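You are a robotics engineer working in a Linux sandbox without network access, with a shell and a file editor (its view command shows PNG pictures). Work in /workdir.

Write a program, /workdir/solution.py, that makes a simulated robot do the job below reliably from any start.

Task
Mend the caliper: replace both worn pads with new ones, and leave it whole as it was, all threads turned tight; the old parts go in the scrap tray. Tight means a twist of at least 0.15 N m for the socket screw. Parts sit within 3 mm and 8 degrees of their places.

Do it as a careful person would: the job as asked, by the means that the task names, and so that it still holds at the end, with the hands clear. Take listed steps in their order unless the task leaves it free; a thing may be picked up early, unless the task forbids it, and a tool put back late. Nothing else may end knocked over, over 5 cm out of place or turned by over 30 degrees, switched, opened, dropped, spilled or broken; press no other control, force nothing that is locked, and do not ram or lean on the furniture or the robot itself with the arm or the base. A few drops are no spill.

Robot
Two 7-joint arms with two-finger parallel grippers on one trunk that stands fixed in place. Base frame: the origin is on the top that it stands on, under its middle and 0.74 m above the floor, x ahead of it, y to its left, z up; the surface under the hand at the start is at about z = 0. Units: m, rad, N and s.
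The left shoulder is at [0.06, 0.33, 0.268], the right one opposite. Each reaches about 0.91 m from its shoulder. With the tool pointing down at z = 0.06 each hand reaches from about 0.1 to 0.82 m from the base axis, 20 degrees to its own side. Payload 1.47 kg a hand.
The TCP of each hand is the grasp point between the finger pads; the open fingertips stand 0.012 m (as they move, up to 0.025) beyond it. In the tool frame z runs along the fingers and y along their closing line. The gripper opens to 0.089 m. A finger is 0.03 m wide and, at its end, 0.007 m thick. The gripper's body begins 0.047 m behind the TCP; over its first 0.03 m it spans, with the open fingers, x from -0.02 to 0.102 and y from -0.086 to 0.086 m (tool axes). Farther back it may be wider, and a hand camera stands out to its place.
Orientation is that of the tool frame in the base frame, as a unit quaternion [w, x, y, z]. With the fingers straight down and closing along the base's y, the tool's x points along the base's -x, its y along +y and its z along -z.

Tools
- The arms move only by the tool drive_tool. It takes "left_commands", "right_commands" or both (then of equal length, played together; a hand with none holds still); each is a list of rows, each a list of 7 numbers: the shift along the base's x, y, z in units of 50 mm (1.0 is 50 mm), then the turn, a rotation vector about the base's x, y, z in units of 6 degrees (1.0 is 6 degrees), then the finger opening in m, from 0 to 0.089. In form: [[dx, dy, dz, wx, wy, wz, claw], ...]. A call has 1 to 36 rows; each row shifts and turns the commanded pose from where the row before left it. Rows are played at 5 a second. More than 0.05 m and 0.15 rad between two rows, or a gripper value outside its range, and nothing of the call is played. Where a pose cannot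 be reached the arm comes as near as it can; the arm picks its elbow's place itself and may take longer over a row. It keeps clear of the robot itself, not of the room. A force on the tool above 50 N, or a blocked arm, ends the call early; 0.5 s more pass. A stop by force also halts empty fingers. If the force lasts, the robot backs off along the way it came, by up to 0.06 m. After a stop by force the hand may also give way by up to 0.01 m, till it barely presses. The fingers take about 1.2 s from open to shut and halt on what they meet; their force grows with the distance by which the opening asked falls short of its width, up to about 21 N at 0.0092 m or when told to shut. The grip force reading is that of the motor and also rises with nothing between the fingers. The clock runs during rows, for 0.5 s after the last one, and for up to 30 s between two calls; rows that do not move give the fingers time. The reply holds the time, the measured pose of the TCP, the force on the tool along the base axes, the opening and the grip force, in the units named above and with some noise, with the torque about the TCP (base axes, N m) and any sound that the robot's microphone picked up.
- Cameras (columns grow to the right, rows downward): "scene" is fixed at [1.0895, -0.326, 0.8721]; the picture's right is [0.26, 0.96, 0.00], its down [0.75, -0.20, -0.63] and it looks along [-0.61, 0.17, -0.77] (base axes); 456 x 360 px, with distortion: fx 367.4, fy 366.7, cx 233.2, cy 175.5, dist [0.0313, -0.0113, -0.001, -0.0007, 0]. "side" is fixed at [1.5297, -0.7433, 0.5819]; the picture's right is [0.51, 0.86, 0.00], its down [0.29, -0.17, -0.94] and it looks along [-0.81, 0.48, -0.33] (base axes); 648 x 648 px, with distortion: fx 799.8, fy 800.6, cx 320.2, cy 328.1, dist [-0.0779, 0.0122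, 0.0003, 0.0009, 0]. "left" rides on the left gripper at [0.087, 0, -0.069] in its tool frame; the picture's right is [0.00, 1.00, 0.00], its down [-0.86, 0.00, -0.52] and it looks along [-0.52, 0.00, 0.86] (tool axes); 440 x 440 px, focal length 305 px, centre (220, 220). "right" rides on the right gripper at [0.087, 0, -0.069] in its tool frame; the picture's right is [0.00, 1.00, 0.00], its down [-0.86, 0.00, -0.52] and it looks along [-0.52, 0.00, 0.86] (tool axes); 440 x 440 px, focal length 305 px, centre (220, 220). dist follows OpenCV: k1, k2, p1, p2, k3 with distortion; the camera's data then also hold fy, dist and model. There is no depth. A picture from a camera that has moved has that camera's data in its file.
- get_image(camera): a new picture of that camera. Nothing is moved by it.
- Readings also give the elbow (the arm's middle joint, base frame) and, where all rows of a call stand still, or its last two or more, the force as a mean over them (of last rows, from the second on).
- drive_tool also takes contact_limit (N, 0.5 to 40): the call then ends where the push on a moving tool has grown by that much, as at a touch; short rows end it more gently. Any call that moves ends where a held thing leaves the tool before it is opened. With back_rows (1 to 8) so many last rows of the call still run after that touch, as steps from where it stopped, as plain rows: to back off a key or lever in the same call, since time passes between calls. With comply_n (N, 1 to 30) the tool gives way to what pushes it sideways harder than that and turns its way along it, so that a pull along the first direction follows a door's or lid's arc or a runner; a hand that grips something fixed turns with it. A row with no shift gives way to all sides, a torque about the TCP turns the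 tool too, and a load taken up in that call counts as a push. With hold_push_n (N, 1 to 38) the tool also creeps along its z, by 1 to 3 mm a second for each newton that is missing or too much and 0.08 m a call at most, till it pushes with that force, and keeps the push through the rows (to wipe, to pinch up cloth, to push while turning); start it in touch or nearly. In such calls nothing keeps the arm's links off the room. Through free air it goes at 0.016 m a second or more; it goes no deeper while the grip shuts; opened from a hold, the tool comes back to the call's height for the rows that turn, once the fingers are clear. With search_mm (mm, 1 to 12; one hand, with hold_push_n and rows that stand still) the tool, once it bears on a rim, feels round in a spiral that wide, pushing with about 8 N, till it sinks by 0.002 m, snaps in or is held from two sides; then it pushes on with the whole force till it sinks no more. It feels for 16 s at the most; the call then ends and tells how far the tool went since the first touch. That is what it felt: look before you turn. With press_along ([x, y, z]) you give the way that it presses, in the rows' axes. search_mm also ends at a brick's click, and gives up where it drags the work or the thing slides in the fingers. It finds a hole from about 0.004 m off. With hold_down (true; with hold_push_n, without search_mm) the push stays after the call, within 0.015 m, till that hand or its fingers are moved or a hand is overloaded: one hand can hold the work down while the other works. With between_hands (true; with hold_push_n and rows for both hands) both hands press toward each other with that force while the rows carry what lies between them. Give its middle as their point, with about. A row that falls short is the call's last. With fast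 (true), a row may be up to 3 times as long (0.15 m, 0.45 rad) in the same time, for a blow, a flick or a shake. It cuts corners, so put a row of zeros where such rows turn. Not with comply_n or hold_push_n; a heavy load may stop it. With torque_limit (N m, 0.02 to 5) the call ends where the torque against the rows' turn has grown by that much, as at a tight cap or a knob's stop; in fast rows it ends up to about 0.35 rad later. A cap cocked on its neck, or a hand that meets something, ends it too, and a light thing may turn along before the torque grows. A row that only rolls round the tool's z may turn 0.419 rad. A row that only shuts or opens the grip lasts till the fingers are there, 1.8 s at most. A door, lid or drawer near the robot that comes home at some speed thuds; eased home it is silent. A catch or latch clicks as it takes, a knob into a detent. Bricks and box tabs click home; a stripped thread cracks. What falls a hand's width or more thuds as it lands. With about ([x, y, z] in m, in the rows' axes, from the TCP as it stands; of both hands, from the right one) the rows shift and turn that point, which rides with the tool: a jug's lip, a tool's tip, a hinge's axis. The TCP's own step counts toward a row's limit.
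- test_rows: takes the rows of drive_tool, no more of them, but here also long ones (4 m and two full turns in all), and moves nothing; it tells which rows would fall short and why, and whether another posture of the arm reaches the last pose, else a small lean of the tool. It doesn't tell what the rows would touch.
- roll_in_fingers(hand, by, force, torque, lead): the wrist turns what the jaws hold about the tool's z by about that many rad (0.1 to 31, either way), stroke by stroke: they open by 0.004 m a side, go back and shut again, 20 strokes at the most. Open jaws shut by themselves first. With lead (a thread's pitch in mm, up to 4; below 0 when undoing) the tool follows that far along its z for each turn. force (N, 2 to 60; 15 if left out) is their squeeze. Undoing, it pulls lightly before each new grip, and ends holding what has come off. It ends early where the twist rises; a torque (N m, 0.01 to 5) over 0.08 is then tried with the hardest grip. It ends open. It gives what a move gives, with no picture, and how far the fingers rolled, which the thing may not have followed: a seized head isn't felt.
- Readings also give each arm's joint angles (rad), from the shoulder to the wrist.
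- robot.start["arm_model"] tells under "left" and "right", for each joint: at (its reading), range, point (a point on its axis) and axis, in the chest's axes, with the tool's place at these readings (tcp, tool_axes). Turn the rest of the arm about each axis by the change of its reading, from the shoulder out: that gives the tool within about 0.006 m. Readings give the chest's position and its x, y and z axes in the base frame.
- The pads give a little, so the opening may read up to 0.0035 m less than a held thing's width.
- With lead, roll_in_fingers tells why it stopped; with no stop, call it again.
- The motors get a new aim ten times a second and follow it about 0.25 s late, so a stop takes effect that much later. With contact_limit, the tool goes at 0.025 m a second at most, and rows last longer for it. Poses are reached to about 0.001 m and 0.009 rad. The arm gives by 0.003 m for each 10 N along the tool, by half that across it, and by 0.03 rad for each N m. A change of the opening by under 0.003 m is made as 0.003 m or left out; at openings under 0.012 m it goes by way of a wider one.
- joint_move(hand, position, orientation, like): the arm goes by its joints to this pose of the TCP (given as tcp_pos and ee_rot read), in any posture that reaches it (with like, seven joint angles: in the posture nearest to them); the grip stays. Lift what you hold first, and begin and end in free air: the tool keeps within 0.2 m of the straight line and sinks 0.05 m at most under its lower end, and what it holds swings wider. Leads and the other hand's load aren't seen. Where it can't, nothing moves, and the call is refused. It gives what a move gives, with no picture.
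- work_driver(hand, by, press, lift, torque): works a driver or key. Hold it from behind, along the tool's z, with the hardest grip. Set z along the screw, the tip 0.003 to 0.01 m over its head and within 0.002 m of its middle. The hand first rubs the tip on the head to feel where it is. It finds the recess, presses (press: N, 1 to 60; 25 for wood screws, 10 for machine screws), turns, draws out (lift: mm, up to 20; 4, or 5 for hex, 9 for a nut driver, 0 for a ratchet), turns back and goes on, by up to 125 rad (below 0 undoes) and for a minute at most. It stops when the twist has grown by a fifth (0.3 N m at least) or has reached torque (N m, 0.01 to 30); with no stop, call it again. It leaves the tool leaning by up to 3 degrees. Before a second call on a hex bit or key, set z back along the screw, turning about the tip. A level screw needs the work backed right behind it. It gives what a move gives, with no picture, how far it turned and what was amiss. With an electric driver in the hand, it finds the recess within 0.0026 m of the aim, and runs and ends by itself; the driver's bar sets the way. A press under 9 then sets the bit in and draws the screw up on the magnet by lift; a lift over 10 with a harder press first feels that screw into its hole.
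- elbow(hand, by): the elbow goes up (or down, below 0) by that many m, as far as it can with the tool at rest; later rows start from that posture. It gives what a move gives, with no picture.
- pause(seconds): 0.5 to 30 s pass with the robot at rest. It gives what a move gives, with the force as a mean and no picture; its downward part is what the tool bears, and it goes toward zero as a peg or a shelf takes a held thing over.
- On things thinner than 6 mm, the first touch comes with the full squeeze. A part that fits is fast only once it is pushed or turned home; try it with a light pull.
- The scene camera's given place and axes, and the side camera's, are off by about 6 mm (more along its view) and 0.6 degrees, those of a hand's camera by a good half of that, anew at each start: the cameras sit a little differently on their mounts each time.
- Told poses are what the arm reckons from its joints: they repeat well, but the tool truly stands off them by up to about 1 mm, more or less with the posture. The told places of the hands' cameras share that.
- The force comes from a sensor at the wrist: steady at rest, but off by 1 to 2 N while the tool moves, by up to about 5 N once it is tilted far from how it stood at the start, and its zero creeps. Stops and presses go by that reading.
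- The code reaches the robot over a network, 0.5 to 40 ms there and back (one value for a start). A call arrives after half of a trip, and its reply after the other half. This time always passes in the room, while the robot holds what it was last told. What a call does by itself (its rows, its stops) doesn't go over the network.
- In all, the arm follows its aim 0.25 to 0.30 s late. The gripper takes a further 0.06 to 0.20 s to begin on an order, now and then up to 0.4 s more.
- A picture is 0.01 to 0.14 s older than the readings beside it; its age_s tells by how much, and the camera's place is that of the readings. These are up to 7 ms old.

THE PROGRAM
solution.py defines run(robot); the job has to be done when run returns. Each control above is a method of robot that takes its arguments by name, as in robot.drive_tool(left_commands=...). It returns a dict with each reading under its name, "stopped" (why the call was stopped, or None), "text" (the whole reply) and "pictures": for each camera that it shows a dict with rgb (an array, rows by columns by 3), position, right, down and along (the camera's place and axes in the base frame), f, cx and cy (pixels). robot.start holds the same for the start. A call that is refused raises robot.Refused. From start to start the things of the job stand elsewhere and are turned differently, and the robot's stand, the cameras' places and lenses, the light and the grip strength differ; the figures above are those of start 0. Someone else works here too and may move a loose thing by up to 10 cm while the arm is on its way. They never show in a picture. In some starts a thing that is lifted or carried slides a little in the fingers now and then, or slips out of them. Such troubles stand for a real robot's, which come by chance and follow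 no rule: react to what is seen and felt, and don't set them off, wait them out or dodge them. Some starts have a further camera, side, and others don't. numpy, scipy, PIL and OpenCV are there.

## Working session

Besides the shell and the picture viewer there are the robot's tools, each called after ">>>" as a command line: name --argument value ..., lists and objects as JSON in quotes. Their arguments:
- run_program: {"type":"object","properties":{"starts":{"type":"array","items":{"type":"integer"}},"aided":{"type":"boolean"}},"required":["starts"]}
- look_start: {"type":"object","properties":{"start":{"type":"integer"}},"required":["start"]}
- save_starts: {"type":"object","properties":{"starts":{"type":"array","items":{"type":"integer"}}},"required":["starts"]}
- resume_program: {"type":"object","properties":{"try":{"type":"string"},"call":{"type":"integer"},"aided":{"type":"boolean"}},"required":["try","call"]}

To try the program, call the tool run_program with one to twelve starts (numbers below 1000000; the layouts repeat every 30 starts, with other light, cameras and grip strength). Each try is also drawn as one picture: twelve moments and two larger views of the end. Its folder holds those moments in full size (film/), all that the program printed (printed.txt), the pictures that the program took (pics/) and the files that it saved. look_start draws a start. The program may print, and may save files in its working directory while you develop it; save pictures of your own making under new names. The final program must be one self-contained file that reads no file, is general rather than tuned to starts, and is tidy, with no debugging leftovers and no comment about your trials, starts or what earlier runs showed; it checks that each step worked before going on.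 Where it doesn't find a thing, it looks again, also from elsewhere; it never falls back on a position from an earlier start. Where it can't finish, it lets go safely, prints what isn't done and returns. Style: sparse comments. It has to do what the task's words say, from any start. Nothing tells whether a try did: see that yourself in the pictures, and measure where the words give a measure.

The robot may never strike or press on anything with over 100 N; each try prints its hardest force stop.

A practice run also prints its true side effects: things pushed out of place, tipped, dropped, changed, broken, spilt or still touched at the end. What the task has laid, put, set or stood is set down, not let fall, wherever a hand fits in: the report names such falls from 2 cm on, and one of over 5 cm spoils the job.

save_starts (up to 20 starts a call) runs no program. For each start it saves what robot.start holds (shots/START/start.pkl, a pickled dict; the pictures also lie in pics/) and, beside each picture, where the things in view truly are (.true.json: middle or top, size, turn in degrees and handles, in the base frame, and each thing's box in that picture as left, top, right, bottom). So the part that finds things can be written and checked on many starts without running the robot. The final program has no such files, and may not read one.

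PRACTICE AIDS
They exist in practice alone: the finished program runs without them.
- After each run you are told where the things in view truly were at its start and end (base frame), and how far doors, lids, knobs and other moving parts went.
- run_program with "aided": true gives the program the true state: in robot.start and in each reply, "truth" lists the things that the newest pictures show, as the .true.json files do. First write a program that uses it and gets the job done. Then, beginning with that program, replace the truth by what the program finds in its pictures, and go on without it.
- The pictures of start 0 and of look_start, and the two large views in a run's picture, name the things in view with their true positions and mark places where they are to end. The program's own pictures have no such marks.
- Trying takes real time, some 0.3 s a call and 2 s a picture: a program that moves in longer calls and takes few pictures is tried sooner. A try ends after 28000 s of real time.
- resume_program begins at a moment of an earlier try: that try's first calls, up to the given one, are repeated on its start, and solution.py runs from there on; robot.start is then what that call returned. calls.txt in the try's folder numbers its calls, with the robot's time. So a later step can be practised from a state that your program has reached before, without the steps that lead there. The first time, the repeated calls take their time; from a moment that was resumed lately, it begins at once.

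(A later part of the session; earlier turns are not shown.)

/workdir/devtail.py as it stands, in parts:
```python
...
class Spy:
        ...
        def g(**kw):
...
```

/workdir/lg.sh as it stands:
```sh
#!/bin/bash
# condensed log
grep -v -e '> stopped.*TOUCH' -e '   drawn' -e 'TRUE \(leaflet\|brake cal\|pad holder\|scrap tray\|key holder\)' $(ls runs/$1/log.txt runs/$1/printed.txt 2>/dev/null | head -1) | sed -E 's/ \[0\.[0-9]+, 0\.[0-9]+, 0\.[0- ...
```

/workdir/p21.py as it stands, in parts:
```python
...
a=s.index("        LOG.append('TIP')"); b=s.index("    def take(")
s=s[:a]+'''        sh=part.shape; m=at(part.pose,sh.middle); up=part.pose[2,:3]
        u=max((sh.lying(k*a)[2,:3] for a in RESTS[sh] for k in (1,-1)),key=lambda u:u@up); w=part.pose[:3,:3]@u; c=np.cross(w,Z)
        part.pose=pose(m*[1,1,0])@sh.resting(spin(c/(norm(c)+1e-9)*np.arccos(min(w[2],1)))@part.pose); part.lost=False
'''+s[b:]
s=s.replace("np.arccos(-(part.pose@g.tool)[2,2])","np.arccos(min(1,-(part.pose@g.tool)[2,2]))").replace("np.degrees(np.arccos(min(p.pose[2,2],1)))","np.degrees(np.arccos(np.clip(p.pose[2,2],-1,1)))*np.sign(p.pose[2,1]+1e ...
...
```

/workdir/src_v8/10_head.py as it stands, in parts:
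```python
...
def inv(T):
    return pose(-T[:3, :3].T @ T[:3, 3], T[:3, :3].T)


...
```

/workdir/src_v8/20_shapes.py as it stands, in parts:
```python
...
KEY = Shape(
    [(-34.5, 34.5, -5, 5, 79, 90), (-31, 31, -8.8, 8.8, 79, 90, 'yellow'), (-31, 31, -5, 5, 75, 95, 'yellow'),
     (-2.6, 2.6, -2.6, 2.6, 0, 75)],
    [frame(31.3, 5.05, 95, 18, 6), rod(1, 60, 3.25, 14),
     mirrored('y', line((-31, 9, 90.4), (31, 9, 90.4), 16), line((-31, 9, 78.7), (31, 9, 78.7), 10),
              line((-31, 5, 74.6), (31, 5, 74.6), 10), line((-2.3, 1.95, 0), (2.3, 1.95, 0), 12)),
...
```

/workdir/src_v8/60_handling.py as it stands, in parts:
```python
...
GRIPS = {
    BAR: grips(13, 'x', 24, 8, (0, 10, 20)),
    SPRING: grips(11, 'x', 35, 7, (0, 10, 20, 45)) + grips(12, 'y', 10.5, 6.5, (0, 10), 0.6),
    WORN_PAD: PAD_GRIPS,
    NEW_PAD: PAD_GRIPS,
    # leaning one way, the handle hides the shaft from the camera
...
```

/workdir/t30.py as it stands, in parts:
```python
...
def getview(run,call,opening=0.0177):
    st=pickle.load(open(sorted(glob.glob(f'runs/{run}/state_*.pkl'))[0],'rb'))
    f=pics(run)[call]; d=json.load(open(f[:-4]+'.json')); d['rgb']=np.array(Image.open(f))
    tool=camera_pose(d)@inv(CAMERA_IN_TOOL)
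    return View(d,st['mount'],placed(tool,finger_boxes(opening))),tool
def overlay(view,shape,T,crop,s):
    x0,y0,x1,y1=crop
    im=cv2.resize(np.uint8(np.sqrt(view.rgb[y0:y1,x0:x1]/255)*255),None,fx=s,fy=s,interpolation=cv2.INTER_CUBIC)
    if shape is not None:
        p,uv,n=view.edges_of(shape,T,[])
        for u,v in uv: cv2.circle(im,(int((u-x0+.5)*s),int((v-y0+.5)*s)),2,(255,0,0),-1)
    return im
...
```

```bash
cd /workdir && ./lg.sh 061_start191 230 | awk '/===== 9/{f=1} f' | grep -v travel | head -50; ls runs/061_start191/*.pkl; cat pic.py
```

```text
[380 723s] ===== 9 fit new pad 2
[380 723s] take new pad 2 0.03 [ 0. 0. -1.] [ 0.5478 -0.1592 0.0377]
[382 727s] locate rack 0.9455 [-0.2 0.5 -0.4 0. -0.6 -1.2]
[382 727s] inspect new pad 2 0.9225 [-0.3 -0.3 -0.1 -4.4 4.9 1.1]
[384 728s] locate rack 0.875 [ 0.2 -0.2 1. 0. -0.3 -1.1]
[384 728s] inspect new pad 2 0.8189 [-0. 0. 0.1 1.1 -0.7 -0.3]
[387 733s] gripped 0.0299 [-0.2 -0.2 0.3 -0.5 -1.9 0.9] [-0.06 0.26 0.42]
[390 740s] <drive_tool> heard: thud | stopped in row 20 (right hand): the held thing left the tool; the commanded pose is now the measured one
[390 740s] TROUBLE the new pad 2 has slipped out of the fingers
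[398 754s] spot new pad 2 [(0.0, 0.0), (0.56, 0.15), (0.39, 0.39), (0.4, 0.25), (0.64, 0.44)]
[404 767s] spot new pad 2 [(0.0, 0.0), (0.26, 0.08), (0.31, 0.36), (0.05, 0.0), (0.6, 0.42)]
[410 782s] spot new pad 2 [(0.0, 0.0), (0.43, 0.19), (0.76, 0.44), (0.59, 0.38), (0.37, 0.24), (0.56, 0.42)]
[416 794s] spot new pad 2 [(0.0, 0.0), (0.42, 0.19), (0.6, 0.3), (0.4, 0.21), (0.37, 0.26), (0.53, 0.35)]
[416 794s] hunt new pad 2 0.5951 0.3047 None [ 0.6479 -0.357 0.0442] [[0.05, 1.0, 0.0], [-0.0, 0.0, -1.0], [-1.0, 0.05, 0.0]]
[422 806s] spot new pad 2 [(0.0, 0.0), (0.26, 0.17), (0.54, 0.36), (0.61, 0.4)]
[428 820s] spot new pad 2 [(0.0, 0.0), (0.28, 0.3), (0.53, 0.34), (0.58, 0.41)]
[434 833s] spot new pad 2 [(0.0, 0.0), (0.49, 0.17), (0.38, 0.24), (0.31, 0.13), (0.08, 0.0), (0.67, 0.59)]
[440 848s] spot new pad 2 [(0.0, 0.0), (0.21, 0.14), (0.39, 0.43), (0.32, 0.23), (0.19, 0.28), (0.22, 0.14), (0.42, 0.26), (0.65, 0.42)]
[446 863s] spot new pad 2 [(0.0, 0.0), (0.26, 0.11), (0.42, 0.23), (0.3, 0.2), (0.62, 0.41), (0.05, 0.0)]
[452 877s] spot new pad 2 [(0.0, 0.0), (0.46, 0.31), (0.33, 0.23), (0.28, 0.18), (0.51, 0.39), (0.05, 0.0)]
[452 877s] TROUBLE the new pad 2 is lost
[460 896s] spot new pad 2 [(0.0, 0.0), (0.42, 0.06), (0.38, 0.38), (0.36, 0.21), (0.59, 0.39)]
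[466 909s] spot new pad 2 [(0.0, 0.0), (0.28, 0.34), (0.3, 0.13), (0.58, 0.26), (0.05, 0.0), (0.59, 0.41)]
[472 923s] spot new pad 2 [(0.0, 0.0), (0.41, 0.19), (0.76, 0.45), (0.59, 0.38), (0.36, 0.22), (0.54, 0.42)]
[478 938s] spot new pad 2 [(0.0, 0.0), (0.31, 0.11), (0.57, 0.27), (0.4, 0.2), (0.39, 0.27), (0.48, 0.32)]
[478 938s] hunt new pad 2 0.5651 0.2742 None [ 0.6478 -0.3574 0.0442] [[0.05, 1.0, 0.0], [-0.0, 0.0, -1.0], [-1.0, 0.05, 0.0]]
[484 949s] spot new pad 2 [(0.0, 0.0), (0.16, 0.25), (0.5, 0.32), (0.63, 0.41)]
[490 962s] spot new pad 2 [(0.0, 0.0), (0.33, 0.35), (0.56, 0.36), (0.52, 0.33)]
[496 975s] spot new pad 2 [(0.0, 0.0), (0.54, 0.21), (0.41, 0.26), (0.29, 0.12), (0.45, 0.17), (0.06, 0.0), (0.62, 0.55)]
[502 988s] spot new pad 2 [(0.0, 0.0), (0.68, 0.48), (0.38, 0.41), (0.37, 0.23), (0.17, 0.25), (0.21, 0.14), (0.5, 0.33), (0.47, 0.26)]
[508 1002s] spot new pad 2 [(0.0, 0.0), (0.24, 0.09), (0.36, 0.19), (0.25, 0.17), (0.62, 0.41), (0.05, 0.0)]
[514 1015s] spot new pad 2 [(0.0, 0.0), (0.48, 0.33), (0.3, 0.19), (0.4, 0.28), (0.49, 0.35), (0.05, 0.0)]
[514 1015s] TROUBLE the new pad 2 is lost
[522 1032s] spot new pad 2 [(0.0, 0.0), (0.53, 0.12), (0.54, 0.53), (0.44, 0.29), (0.65, 0.44)]
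[528 1048s] spot new pad 2 [(0.0, 0.0), (0.25, 0.08), (0.34, 0.39), (0.29, 0.12), (0.59, 0.27), (0.05, 0.0), (0.66, 0.47)]
[534 1060s] spot new pad 2 [(0.0, 0.0), (0.41, 0.19), (0.76, 0.45), (0.57, 0.37), (0.38, 0.25), (0.5, 0.38)]
[540 1072s] spot new pad 2 [(0.0, 0.0), (0.42, 0.19), (0.51, 0.23), (0.43, 0.25), (0.37, 0.25), (0.45, 0.29)]
[540 1072s] hunt new pad 2 0.5148 0.2271 None [ 0.6478 -0.3574 0.0441] [[0.05, 1.0, 0.0], [0.0, 0.0, -1.0], [-1.0, 0.05, 0.0]]
[546 1084s] spot new pad 2 [(0.0, 0.0), (0.35, 0.38), (0.45, 0.29), (0.6, 0.39)]
[552 1098s] spot new pad 2 [(0.0, 0.0), (0.47, 0.13), (0.36, 0.37), (0.57, 0.38), (0.62, 0.44)]
[558 1113s] spot new pad 2 [(0.0, 0.0), (0.44, 0.14), (0.43, 0.27), (0.21, 0.06), (0.05, 0.0), (0.69, 0.62)]
[564 1125s] spot new pad 2 [(0.0, 0.0), (0.22, 0.15), (0.37, 0.4), (0.31, 0.22), (0.25, 0.32), (0.18, 0.11), (0.41, 0.27), (0.74, 0.5)]
[570 1140s] spot new pad 2 [(0.0, 0.0), (0.28, 0.12), (0.36, 0.19), (0.33, 0.22), (0.61, 0.4), (0.05, 0.0)]
[576 1153s] spot new pad 2 [(0.0, 0.0), (0.47, 0.32), (0.31, 0.21), (0.3, 0.2), (0.53, 0.4), (0.05, 0.0)]
[576 1153s] TROUBLE the new pad 2 is lost
[584 1169s] spot new pad 2 [(0.0, 0.0), (0.53, 0.12), (0.32, 0.34), (0.37, 0.37), (0.41, 0.26), (0.66, 0.45)]
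[590 1182s] spot new pad 2 [(0.0, 0.0), (0.37, 0.15), (0.32, 0.37), (0.05, 0.0), (0.64, 0.46)]
[596 1195s] spot new pad 2 [(0.0, 0.0), (0.42, 0.2), (0.73, 0.43), (0.58, 0.37), (0.35, 0.22), (0.55, 0.39)]
[602 1207s] spot new pad 2 [(0.0, 0.0), (0.49, 0.31), (0.6, 0.39)]
[608 1219s] spot new pad 2 [(0.0, 0.0), (0.42, 0.43), (0.41, 0.42), (0.5, 0.32), (0.54, 0.38)]
runs/061_start191/state_021.pkl
runs/061_start191/state_099.pkl
runs/061_start191/state_240.pkl
runs/061_start191/state_250.pkl
runs/061_start191/state_266.pkl
runs/061_start191/state_286.pkl
runs/061_start191/state_300.pkl
runs/061_start191/state_343.pkl
runs/061_start191/state_361.pkl
runs/061_start191/state_380.pkl
import sys,glob
def pics(run):
    calls=[int(l.split()[0]) for l in open(f'runs/{run}/calls.txt') if 'get_image' in l]
    fs=sorted(glob.glob(f'runs/{run}/pics/*.png'),key=lambda f:int(f.split('/')[-1].split('_')[0]))
    return dict(zip(calls[::-1],fs[::-1]))
if __name__=='__main__':
    from mont import mont
    P=pics(sys.argv[1]); mont([P[int(c)] for c in sys.argv[4:]],'v/a.png',int(sys.argv[2]),float(sys.argv[3]))
```

```bash
cd /workdir && sed -n '386,418p' runs/061_start191/calls.txt | cut -c1-100; python3 pic.py 061_start191 3 1 394 396 398 406 408 410 412 414 416
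```

```text
386 731.5 s drive_tool
387 732.9 s drive_tool
388 734.9 s drive_tool
389 736.2 s drive_tool
390 740.5 s drive_tool
391 742.7 s drive_tool
392 745.0 s drive_tool
393 746.3 s joint_move
394 746.3 s get_image
395 748.9 s joint_move
396 748.9 s get_image
397 753.6 s joint_move
398 753.6 s get_image
399 761.6 s joint_move
400 761.6 s get_image
401 764.6 s joint_move
402 764.7 s get_image
403 767.4 s joint_move
404 767.5 s get_image
405 775.1 s joint_move
406 775.1 s get_image
407 778.7 s joint_move
408 778.8 s get_image
409 781.6 s joint_move
410 781.6 s get_image
411 788.5 s drive_tool
412 788.5 s get_image
413 791.4 s joint_move
414 791.5 s get_image
415 794.4 s joint_move
416 794.4 s get_image
417 800.2 s joint_move
418 800.3 s get_image
```

View /workdir/v/a.png

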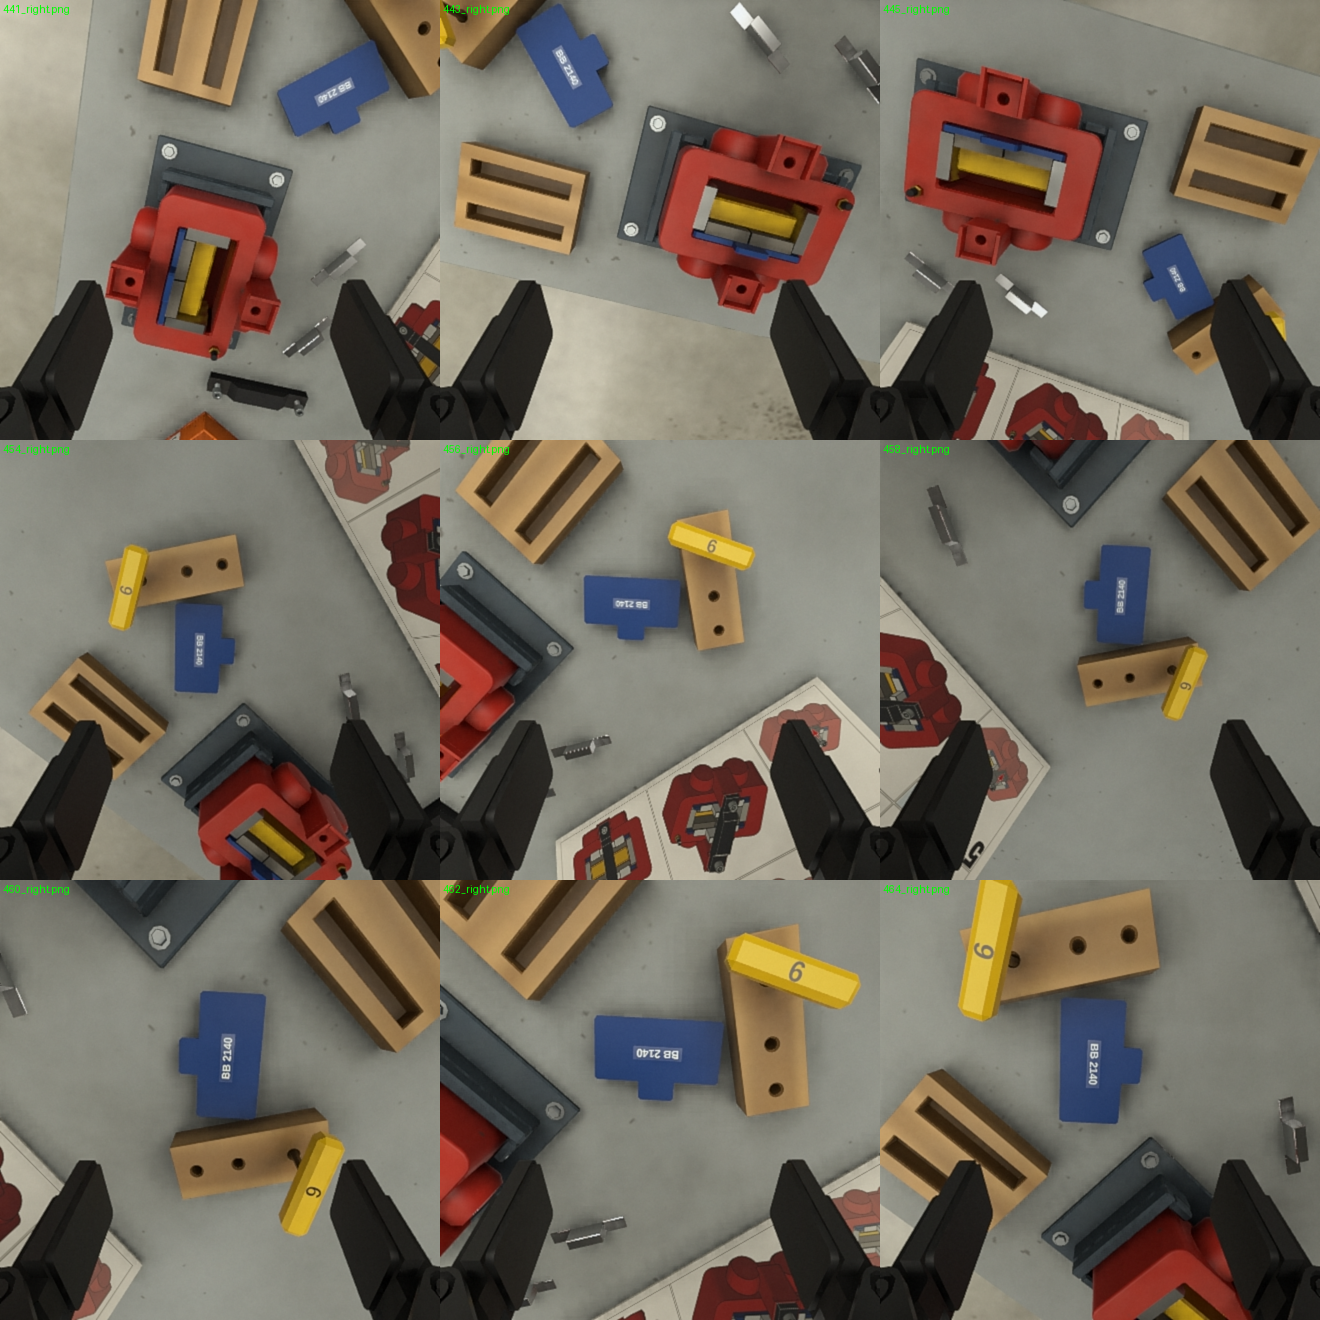

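```bash
cd /workdir && cat t41.py t30.py | head -70; ./lg.sh 061_start197 200 | awk '/===== 0/{f=1} /===== 1/{f=0} f' | grep -v -e travel -e settle -e poised | head -120
```

```text
from t30 import *
import t30,time
t30.trace=print
def offline(run,n):
    st=pickle.load(open(f'runs/{run}/state_{n:03d}.pkl','rb'))
    job=object.__new__(Job); job.things={}; job.held=None
    for n,s,T,b in st['things']: job.add(n,globals()[s],T)
    for n,s,T,b in st['things']: job.things[n].base=b and job.things[b]
    for t in job.things.values(): t.seats=[(job.things[b],T) for b,T in st['seats'][t.name]]
    return job
if __name__=='__main__':
    shape=FIRST_LOOKS['rack'][0]; v,_=getview('051_start164',22,0.089)
    print(sight(shape,flat(0.7196,-0.4673,rad(82.98)),v,STANDING,[])[1])
    job=offline('051_start173',99); key=job.things['key']; key.lost=True; key.base=None
    views=[getview('051_start173',c,0.089)[0] for c in (266,268,271)]
    for dz in (0.003,-0.02):
        key.pose=flat(*job.head(1)[:2],rad(100),HEAD_TOP+dz); t=time.time()
        f=job.spot(key,key.pose[:3,3]*[1,1,0],0.15,views); print(f[:2],at(f[2],KEY.middle),f[2][:3,2],time.time()-t)
    ims=[overlay(v,KEY,f[2],(0,0,440,440),1) for v in views]
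    Image.fromarray(np.hstack(ims)).save('v/a.png')
import sys,glob,pickle,json
src=''.join(open(f).read() for f in sorted(glob.glob('src/*.py'))); exec(src)
def trace(*a): pass
from pic import pics
from PIL import Image
def getview(run,call,opening=0.0177):
    st=pickle.load(open(sorted(glob.glob(f'runs/{run}/state_*.pkl'))[0],'rb'))
    f=pics(run)[call]; d=json.load(open(f[:-4]+'.json')); d['rgb']=np.array(Image.open(f))
    tool=camera_pose(d)@inv(CAMERA_IN_TOOL)
    return View(d,st['mount'],placed(tool,finger_boxes(opening))),tool
def overlay(view,shape,T,crop,s):
    x0,y0,x1,y1=crop
    im=cv2.resize(np.uint8(np.sqrt(view.rgb[y0:y1,x0:x1]/255)*255),None,fx=s,fy=s,interpolation=cv2.INTER_CUBIC)
    if shape is not None:
        p,uv,n=view.edges_of(shape,T,[])
        for u,v in uv: cv2.circle(im,(int((u-x0+.5)*s),int((v-y0+.5)*s)),2,(255,0,0),-1)
    return im
if __name__=='__main__':
    ims=[]
    for run,call in (('042_start156',32),('042_start156',85),('042_start156',137),('042_start157',32)):
        try: v,tool=getview(run,call)
        except KeyError: print(list(pics(run))[-20:]); continue
        ims.append(overlay(v,KEY,tool@inv(min(GRIPS[KEY],key=lambda g:g.cost).tool),(175,200,275,430),5))
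    Image.fromarray(np.hstack(ims)).save('v/a.png')
[21 27s] ===== 0 undo screw 1
[21 27s] take key 0.018 [ 0. 0. -1.] [0.1464 0.0907 0.0059]
[24 32s] locate holder 0.9037 [ 0.4 -0.2 -0. -2.8 0.3 0.1]
[24 32s] inspect key 0.912 [ 0.2 0.6 0.1 6.2 -2. 1.6]
[26 34s] locate holder 0.9124 [-0.2 0.4 -0.4 -1.9 -1.7 0.5]
[26 34s] inspect key 0.9109 [ 0.5 -0.5 -0.2 -5.8 -5.7 -0.4]
[29 38s] gripped 0.0177 [-0.2 -0.3 -0.4 3.7 1.1 -1.3] [-0.45 -0.22 0.19]
[35 51s] gauge wide 0 0.5357 0.9048 [ 0.1 0.1 -2.6 6.3 -4.1 1.5]
[35 51s] gauge key 0.9048 [ 0.1 0.1 -2.6 5.2 -5.3 1.5] 0.0177
[35 51s] SLID
[35 51s] locate caliper 0.8814 [ 0.2 0. 0.8 1.2 -0.9 1. ]
[37 55s] felt -0.0006 [-1.29 0.63 3.1 ] -0.3
[39 59s] felt 0.0004 [-0.94 0.16 1.33] -0.4
[40 60s] BINDS True [-0.2 0.3 -0.2] [-0.04 -0.03 0. ] -0.0032
[43 66s] stroke [-0.185 -0.2032 0.8099] [-1.9 0.2 4. ] [ 0.04 0.11 -0.01] [-0.187 2.609] None
[46 75s] stroke [-0.1787 -0.3645 1.61 ] [-2. 0.5 4.1] [ 0.06 -0.1 -0.01] [-0.124 2.623] None
[49 83s] stroke [-0.1838 -0.3039 2.6099] [-3. 0.7 6.4] [ 0.03 0.06 -0.01] [-0.08 2.625] None
[50 84s] BINDS True [-0.7 0.4 -0.6] [-0.07 -0.1 -0.01] -0.0017
[53 93s] stroke [-0.112 -0.2367 8.5089] [-1.8 0.3 5.1] [-0.02 0.06 -0.01] [-0.052 2.627] None
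[59 106s] gauge wide 0 0.4588 0.8854 [ -0.2 -0.1 -12.5 -1.2 2.9 -1.4]
[59 106s] gauge key 0.8854 [ -0.2 0. -12.5 -0.5 3.1 -1.3] 0.0181
[59 106s] SLID
[59 106s] locate caliper 0.8807 [-0.2 -0.1 -0.4 0.2 -0.3 -0.7]
[63 116s] gauge wide 0 0.5882 0.8725 [ 0. 0.5 -5.4 7. 4.3 0.6]
[63 116s] gauge key 0.8725 [ 0.3 -0.3 -5.4 -2.1 -8. 0.6] 0.0181
[63 116s] SLID
[63 116s] locate holder 0.8108 [ 0. -0.2 -0.1 0.2 0.9 -1.8]
[69 126s] lowered key 0.0004 Tc [-0.6 0.7 1.2] [ 0.5 -0.3 0.4 0.6 -2.4 -2. ]
[70 126s] locate holder 0.8617 [-0.3 0.2 0.1 0.3 0.6 0.8]
[72 128s] take key 0.018 [ 0. 0. -1.] [0.1472 0.0905 0.0059]
[74 130s] locate holder 0.6029 [ 4.2 4.3 -0. 0.1 2.7 -0.4]
[74 130s] inspect key 0.8087 [ -3.2 0.5 -0.6 -27.8 1.6 -1.9]
[76 131s] locate holder 0.6225 [-0. -0.2 -0.2 -3.5 -1.2 -0.9]
[76 131s] inspect key 0.8364 [ -0.2 -2.5 -0.4 -28.8 0.6 -0.6]
[79 136s] gripped 0.0177 [-0.2 -0.2 0.3 2.3 0.5 3.1] [-0.84 -0.28 1.15]
[82 142s] <drive_tool> heard: thud | stopped in row 16 (left hand): the held thing left the tool; the commanded pose is now the measured one
[82 142s] TROUBLE the key has slipped out of the fingers
[90 153s] spot key [(0.0, 0.0), (0.64, 0.19), (0.19, 0.12), (0.19, 0.12)]
[97 168s] spot key [(0.0, 0.0), (0.21, 0.15), (0.47, 0.34), (0.44, 0.43), (0.46, 0.46), (0.25, 0.16), (0.25, 0.16)]
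[103 180s] spot key [(0.0, 0.0), (0.44, 0.32), (0.4, 0.26), (0.48, 0.5), (0.2, 0.12), (0.2, 0.12)]
[110 191s] spot key [(0.0, 0.0), (0.92, 0.39), (1.68, 0.87), (0.28, 0.21), (0.28, 0.21)]
[116 201s] spot key [(0.0, 0.0), (0.79, 0.3), (1.63, 0.78), (0.05, 0.0), (0.05, 0.0)]
[116 201s] hunt key 1.6282 0.7849 None [0.3629 0.344 0.0488] [[0.96, -0.27, 0.0], [-0.27, -0.96, 0.0], [0.0, -0.0, -1.0]]
[116 201s] take key 0.07 [ 0. -0.81 0.59] [0.3828 0.2874 0.0033]
[119 213s] locate key 0.8707 [-0.3 -0.2 -0. -4.1 0.4 2. ]
[121 214s] locate key 0.6667 [-0.4 0.1 -0.3 -0.2 1.8 -2.8]
[123 218s] gripped 0.0699 [-0.8 -0. 1.5 -2.6 -1.9 3.7] [-0.81 -0.95 3.25]
[126 221s] gauge key 0.5704 [ 0.8 -0.2 1.1 -3.6 7.3 -2.9] 0.0699
[126 221s] SLID
[131 231s] gauge key 0.6815 [ 0.3 -0.4 0.3 -1.2 -0.8 4.2] 0.0699
[136 240s] lowered key 0.0008 Tc [-0.5 1. 0.9] [-0.2 0.2 0.8 -0.8 -1.4 -1.7]
[145 253s] spot key [(0.0, 0.0), (1.61, 0.85), (0.48, 0.45), (1.09, 0.42), (0.05, 0.0), (0.05, 0.0)]
[151 266s] spot key [(0.0, 0.0), (1.31, 0.59), (0.98, 0.31), (0.43, 0.37), (0.05, 0.0), (0.05, 0.0)]
[151 266s] hunt key 1.3079 0.5873 None [0.4136 0.3517 0.0069] [[0.7, -0.71, 0.0], [0.05, 0.05, 1.0], [-0.71, -0.7, 0.07]]
[151 266s] take key 0.07 [ 0. -0.53 -0.85] [0.1505 0.0951 0.0055]
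[154 278s] locate key 0.7261 [-0.1 -0.5 -0.1 1.8 -1.9 -8.2]
[156 279s] locate key 0.6667 [ 0.1 -0.2 -0.3 2.1 -2.1 3.5]
[158 284s] gripped 0.0699 [ 0.7 -0.7 0.6 6.7 4.9 -0.6] [-1.17 -0.39 0.48]
[161 287s] gauge key 0.7597 [ 0.4 -0.9 -1.4 -0.4 6.2 8.2] 0.0699
[161 287s] SLID
[166 294s] gauge key 0.6846 [ 0.2 -0.4 0.2 -1.7 -0.5 -0.5] 0.0699
[166 294s] locate holder 0.7826 [-3.2 -2.8 -0.1 1.4 -1.2 2.9]
[168 297s] lowered key 0.0306 Tch [-1.6 0.5 0.9] [ 0.4 -0.3 30.6 -1.4 1.2 -2.5]
[171 299s] gauge key 0.7 [ 0.1 -0.3 0.3 -1.4 -1.6 0.2] 0.0699
[171 299s] locate holder 0.8333 [ 0.1 0.1 -0.2 1.4 -1.2 -1.9]
[173 302s] lowered key 0.0307 Tch [-1.4 0.9 0.9] [-0.8 0. 30.7 -1. 3.7 7.3]
[176 303s] gauge key 0.7231 [ 0.3 -0.9 0.1 -4.4 -2.6 -0.4] 0.0699
[176 303s] locate holder 0.8333 [ 0. 0.4 -0.3 1.1 -1. -1.9]
[179 307s] lowered key 0.0309 Tch [-1.6 0.6 1. ] [ 0.3 -0.5 30.9 3.8 -5. -0. ]
[182 309s] gauge key 0.7 [-0.8 -0.3 0.2 -0.7 9.1 -0. ] 0.0699
[182 309s] locate holder 0.8182 [-0.7 0.1 -0.1 0.9 -1. 2.5]
[186 313s] lowered key 0.0313 Tch [-1.3 0.5 1. ] [ -0.3 0.1 31.3 -3.9 1.4 -10. ]
[189 315s] gauge wide 12 0.6462 0.7328 [ 11. 11.3 0.9 121.3 -120.6 -4.8]
[189 315s] gauge key 0.7328 [-15.8 0.2 0.9 3.1 171. -5.8] 0.0699
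[189 315s] SLID
[191 316s] gauge wide -8 0.7069 0.7926 [-10. -10.1 -2.7 -89.6 89.5 -4.5]
[191 316s] gauge key 0.7926 [ 14.2 -0.5 -2.7 -4.1 -126.6 -4. ] 0.0699
[191 316s] SLID
[193 317s] gauge key 0.7556 [ 0. -0.4 -0.2 -0.7 -2.4 -0.4] 0.0699
[193 317s] locate holder 0.7879 [ 0.4 -0.2 0.1 0.5 -0.1 -0.7]
[196 321s] lowered key 0.0271 Tch [-1.4 0.6 0.5] [-0.1 0.1 27.1 2.5 4.2 3.3]
[199 323s] gauge key 0.7704 [-0.6 -0.2 0.2 1.1 4.5 0.2] 0.0699
[199 323s] locate holder 0.8358 [ 0.2 -0. 0.4 0.2 0.1 2.3]
[204 332s] lowered key -0.0032 None [-1.2 1.1 2.5] [-0.3 -0.3 -3.2 0.8 -8.2 0.6]
[206 335s] take key 0.018 [ 0. 0. -1.] [0.1454 0.0905 0.0018]
[209 339s] locate holder 0.6027 [ 0.3 0.2 0.4 6.2 -2.5 -2.3]
[209 339s] inspect key 0.808 [-2.9 3.3 0.9 6.2 -3.6 15.6]
[211 340s] locate holder 0.7665 [ 0.3 0.5 0.7 3.7 -2.9 -5.3]
[211 340s] inspect key 0.8416 [ 1.2 -0.3 0.5 -4.7 -14.7 2.7]
[214 344s] gripped 0.0177 [-0.6 -0.1 -0.1 -0.2 -0.6 0.2] [-1.23 0.69 0.39]
[220 357s] gauge key 0.6125 [-0.4 -0.7 0.2 -3.4 0.2 2.8] 0.0177
[220 357s] locate caliper 0.9222 [ 0.3 -0.1 0.2 0.7 -0.5 0.9]
[222 361s] felt -0.0027 [-1.76 0.68 2.53] -0.2
[224 365s] felt 0.0044 [-1.71 0.65 2.61] -0.9
[225 366s] BINDS True [-0.9 0.5 -0.4] [-0.07 -0.13 0. ] -0.0017
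[228 372s] stroke [ 1.7634 -0.1381 8.516 ] [-1.1 0. 4.5] [-0.02 -0.21 0. ] [-0.178 2.621] None
[229 374s] BINDS True [-1.2 0.5 -0.5] [-0.07 -0.17 0. ] -0.0023
[235 386s] gauge wide 0 0.5366 0.622 [-5.2 -1.2 0.1 3.2 -3.9 1. ]
[235 386s] gauge wide 8 0.622 0.6795 [ -4.6 -1.1 -1.3 -25.6 124.5 0.2]
[235 386s] gauge key 0.6795 [ -4.7 -0.1 -1.3 1.5 127. -0.1] 0.0177
[235 386s] SLID
[235 386s] locate caliper 0.9006 [-0.3 0.3 -0.1 -0.1 -0. -0.5]
[238 395s] gauge key 0.6538 [ 0.3 0.2 0.6 1.1 -1.7 -1.8] 0.0177
[238 395s] locate holder 0.8421 [-1.7 -1.4 -0.3 -0.2 1.7 -4.4]
[240 399s] lowered key 0.009 Tc [-1.6 0.4 0.3] [-0.8 0.3 9. 0.2 1.2 1.7]
[243 401s] gauge key 0.6282 [ 0.4 -0.4 0.5 -2.3 -1.4 1.1] 0.0177
[243 401s] locate holder 0.8246 [ 0.1 0.1 -0.1 -0.5 1.3 -0.7]
[249 409s] lowered key 0.008 Tc [-1.3 0.1 0.4] [ 0.3 -0.1 8. -0.1 -2.1 3.2]
[252 412s] gauge key 0.6234 [ 0.4 -0.7 0.6 -3.2 -2.1 2.9] 0.0177
[252 412s] locate holder 0.8158 [ 0.5 0.5 -0.1 -0.5 0.8 -3.5]
[254 416s] lowered key 0.0089 Tc [-1.5 0.2 0. ] [-0.1 0.3 8.9 -1.9 -1.7 -2.1]
[257 418s] gauge key 0.6282 [ 0.5 -0.4 0.5 -1.2 -2.5 2.1] 0.0177
[257 418s] locate holder 0.8087 [ 1.4 -0.5 0.1 -0.5 1.2 16.2]
[259 422s] lowered key 0.0095 Tc [-1.8 0.2 0.1] [-0.3 -0.2 9.5 1.7 2. -1.1]
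[262 424s] gauge key 0.6538 [ 0.5 -0.4 0.2 -2.4 -3.3 1. ] 0.0177
[262 424s] locate holder 0.8246 [ -0.8 1.9 -0.3 -0.9 1. -26. ]
[265 430s] lowered key 0.0096 Tc [-1.3 0.2 0.1] [-0.5 -0.3 9.6 3.2 1.3 -1.2]
[268 432s] gauge key 0.641 [ 0.5 -0.3 0.3 -1.1 -2.8 1.2] 0.0177
[268 432s] locate holder 0.8246 [ 1.5 1.7 0.1 -0. 0.6 -1.8]
[270 436s] lowered key 0.0092 Tc [-0.9 -0.4 -0.2] [ 0.2 -0.3 9.2 -5.8 0. -0.9]
```

```bash
cd /workdir && ./lg.sh 061_start197 200 | awk '/^\[27[3-9]/{f=1} /===== 1/{f=0} f' | grep -v -e travel -e settle -e poised -e "locate holder" | head -50; cat > t42.py <<'EOF'
from t30 import *
ims=[]
for call in (35,220,235,238,252):
    v,tool=getview('061_start197',call)
    ims.append(overlay(v,KEY,tool@inv(min(GRIPS[KEY],key=lambda g:g.cost).tool),(180,190,260,440),4))
Image.fromarray(np.hstack(ims)).save('v/a.png')
EOF
python3 t42.py
```

```text
[273 438s] gauge key 0.6154 [ 0.1 -0.3 0.3 -1.4 -0.8 1. ] 0.0177
[279 445s] lowered key 0.03 Tch [-1.2 0.4 0.5] [ 1. 0. 30. 7.7 -0.1 2.8]
[282 446s] gauge key 0.641 [ 0.2 -0.3 0.3 -1.9 -1.7 0.9] 0.0177
[288 454s] lowered key 0.009 Tc [-1.4 0. 0.4] [ 0.3 0. 9. -5.9 -1.2 -6. ]
[291 456s] gauge key 0.641 [ 0.1 -0.1 0.5 -0.3 -1.3 0. ] 0.0177
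[295 463s] lowered key 0.0096 Tc [-1. 0.1 0.3] [-0.1 -0. 9.6 -2.3 1.9 4.8]
[298 465s] gauge key 0.6667 [ 0.5 -0.4 0.4 -2.6 -2.4 0.8] 0.0177
[302 470s] lowered key 0.0292 Tch [-1.2 0.2 0.8] [-0.5 -0.5 29.2 5.5 -3.7 -4.3]
[303 471s] set_down the key does not go into its place
[307 482s] gauge wide -8 0.5641 0.8415 [ 0.1 1. 0.3 -35.8 -37.2 91.3]
[307 482s] gauge key 0.8415 [ -0.7 0.1 0.9 1.8 -104.9 0.3] 0.0177
[307 482s] SLID
[309 482s] gauge key 0.8313 [-0. -0.4 0.1 -1.5 0.9 2.5] 0.0177
[312 489s] lowered key -0.0003 Tc [-1.3 0.1 0.7] [-0.3 -0.6 -0.3 -2. 4.5 0.3]
[314 492s] TROUBLE the key is not back in its holder
[322 504s] spot key [(0.0, 0.0), (1.19, 0.57), (1.64, 0.82), (0.45, 0.48), (0.23, 0.18), (0.24, 0.18)]
[328 516s] spot key [(0.0, 0.0), (0.84, 0.32), (0.1, 0.21), (1.63, 0.78), (0.39, 0.37), (0.05, 0.0), (0.05, 0.0)]
[328 516s] hunt key 1.6345 0.7778 None [0.4444 0.4144 0.0478] [[0.65, -0.76, 0.0], [-0.76, -0.65, -0.0], [0.0, 0.0, -1.0]]
[328 516s] take key 0.07 [ 0. -0.81 0.59] [0.4315 0.4378 0.0153]
[331 528s] locate key 0.8239 [-0.3 -0.3 0.2 -1.8 0.1 -6.2]
[333 529s] locate key 0.6599 [-0.2 -0.1 0. -4.3 3.5 1.4]
[337 535s] gripped 0.0699 [-0.6 -0.4 0.8 -0.9 -0.2 -1.3] [-2.04 -0.67 2.04]
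[340 538s] gauge key 0.5935 [-0.1 0.4 0.3 -8.9 3.8 1.6] 0.0699
[343 546s] gauge key 0.5339 [-0.2 0.3 -0.2 -0.2 8. -3.2] 0.0699
[349 556s] lowered key -0.0006 Tc [-1.3 0.1 0.7] [-0.5 0.3 -0.6 1.2 -3.8 1.1]
[358 569s] spot key [(0.0, 0.0), (1.53, 0.79), (1.09, 0.42), (0.49, 0.41), (0.8, 0.64), (0.05, 0.0), (0.05, 0.0)]
[364 584s] spot key [(0.0, 0.0), (1.44, 0.69), (0.19, 0.27), (1.03, 0.32), (0.45, 0.39), (0.05, 0.0), (0.05, 0.0)]
[364 584s] hunt key 1.4371 0.6874 None [0.4139 0.3942 0.0074] [[0.95, -0.32, -0.0], [0.02, 0.06, 1.0], [-0.32, -0.95, 0.07]]
[364 584s] take key 0.07 [-0. -0.83 -0.56] [0.1448 0.0934 0.0056]
[367 598s] locate key 0.7391 [-1.1 -1.4 -0.6 3.7 -0.9 -0.8]
[369 600s] locate key 0.7534 [ 1. 0.8 -0.2 2.2 -1.1 -0.9]
[372 604s] gripped 0.0699 [0.7 0. 1.9 0.6 1. 3.8] [-2.74 -0.58 4.92]
[375 607s] gauge key 0.7545 [ 0.7 -0.4 2.6 1.8 -25.7 1. ] 0.0699
[375 607s] SLID
[380 614s] gauge key 0.8545 [-0.3 0.1 -0.4 -2.4 -1.2 -0.1] 0.0699
[382 620s] lowered key 0.0 Tc [-1.1 0.6 0.3] [-0. 0.3 0. 2.2 1.3 -4.6]
[385 622s] take key 0.018 [ 0. 0. -1.] [0.1452 0.0931 0.0055]
[388 628s] inspect key 0.8174 [ 1.8 1.3 -0. 16.7 -17. 6.1]
[390 630s] inspect key 0.8545 [ 1.3 1.2 0.3 17.1 -10.2 -4.5]
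[393 634s] gripped 0.0177 [-0.5 -1.2 -0.4 3.3 1.4 2.6] [-1.08 0.34 0.15]
[399 647s] gauge key 0.8272 [-0.8 -0.5 0.9 -2.9 -2.5 2.2] 0.0177
[399 647s] locate caliper 0.8895 [ 0.5 -0.1 0.3 0.5 -0. 0.9]
[401 651s] felt -0.0019 [-2.12 0.37 2.91] -0.6
[403 655s] felt 0.0044 [-2.02 0.68 2.57] -0.5
[406 661s] stroke [ 0.1443 -0.8826 4.9221] [-2.3 0.7 4.8] [-0.06 -0.11 -0.02] [-0.19 2.618] None
[410 674s] stroke [-0.0067 -0.5856 5.9177] [-1.3 0.4 5. ] [-0.07 -0.11 -0.01] [-0.122 2.621] None
[415 689s] stroke [ 0.1857 -0.1642 6.9147] [-4.2 0.6 5. ] [-0.02 0.05 -0.01] [-0.087 2.623] None
[421 704s] stroke [ 0.7825 -0.4152 10.92 ] [-1.7 0. 3.9] [-0.07 -0.14 0. ] [-0.047 2.625] None
[427 717s] gauge wide 0 0.45 0.5595 [-0.1 0.1 -5.4 3.5 -1.6 -1. ]
[427 717s] gauge wide -4 0.5595 0.6707 [ -1.1 -0.2 -3.5 17.4 -65.5 1.7]
```

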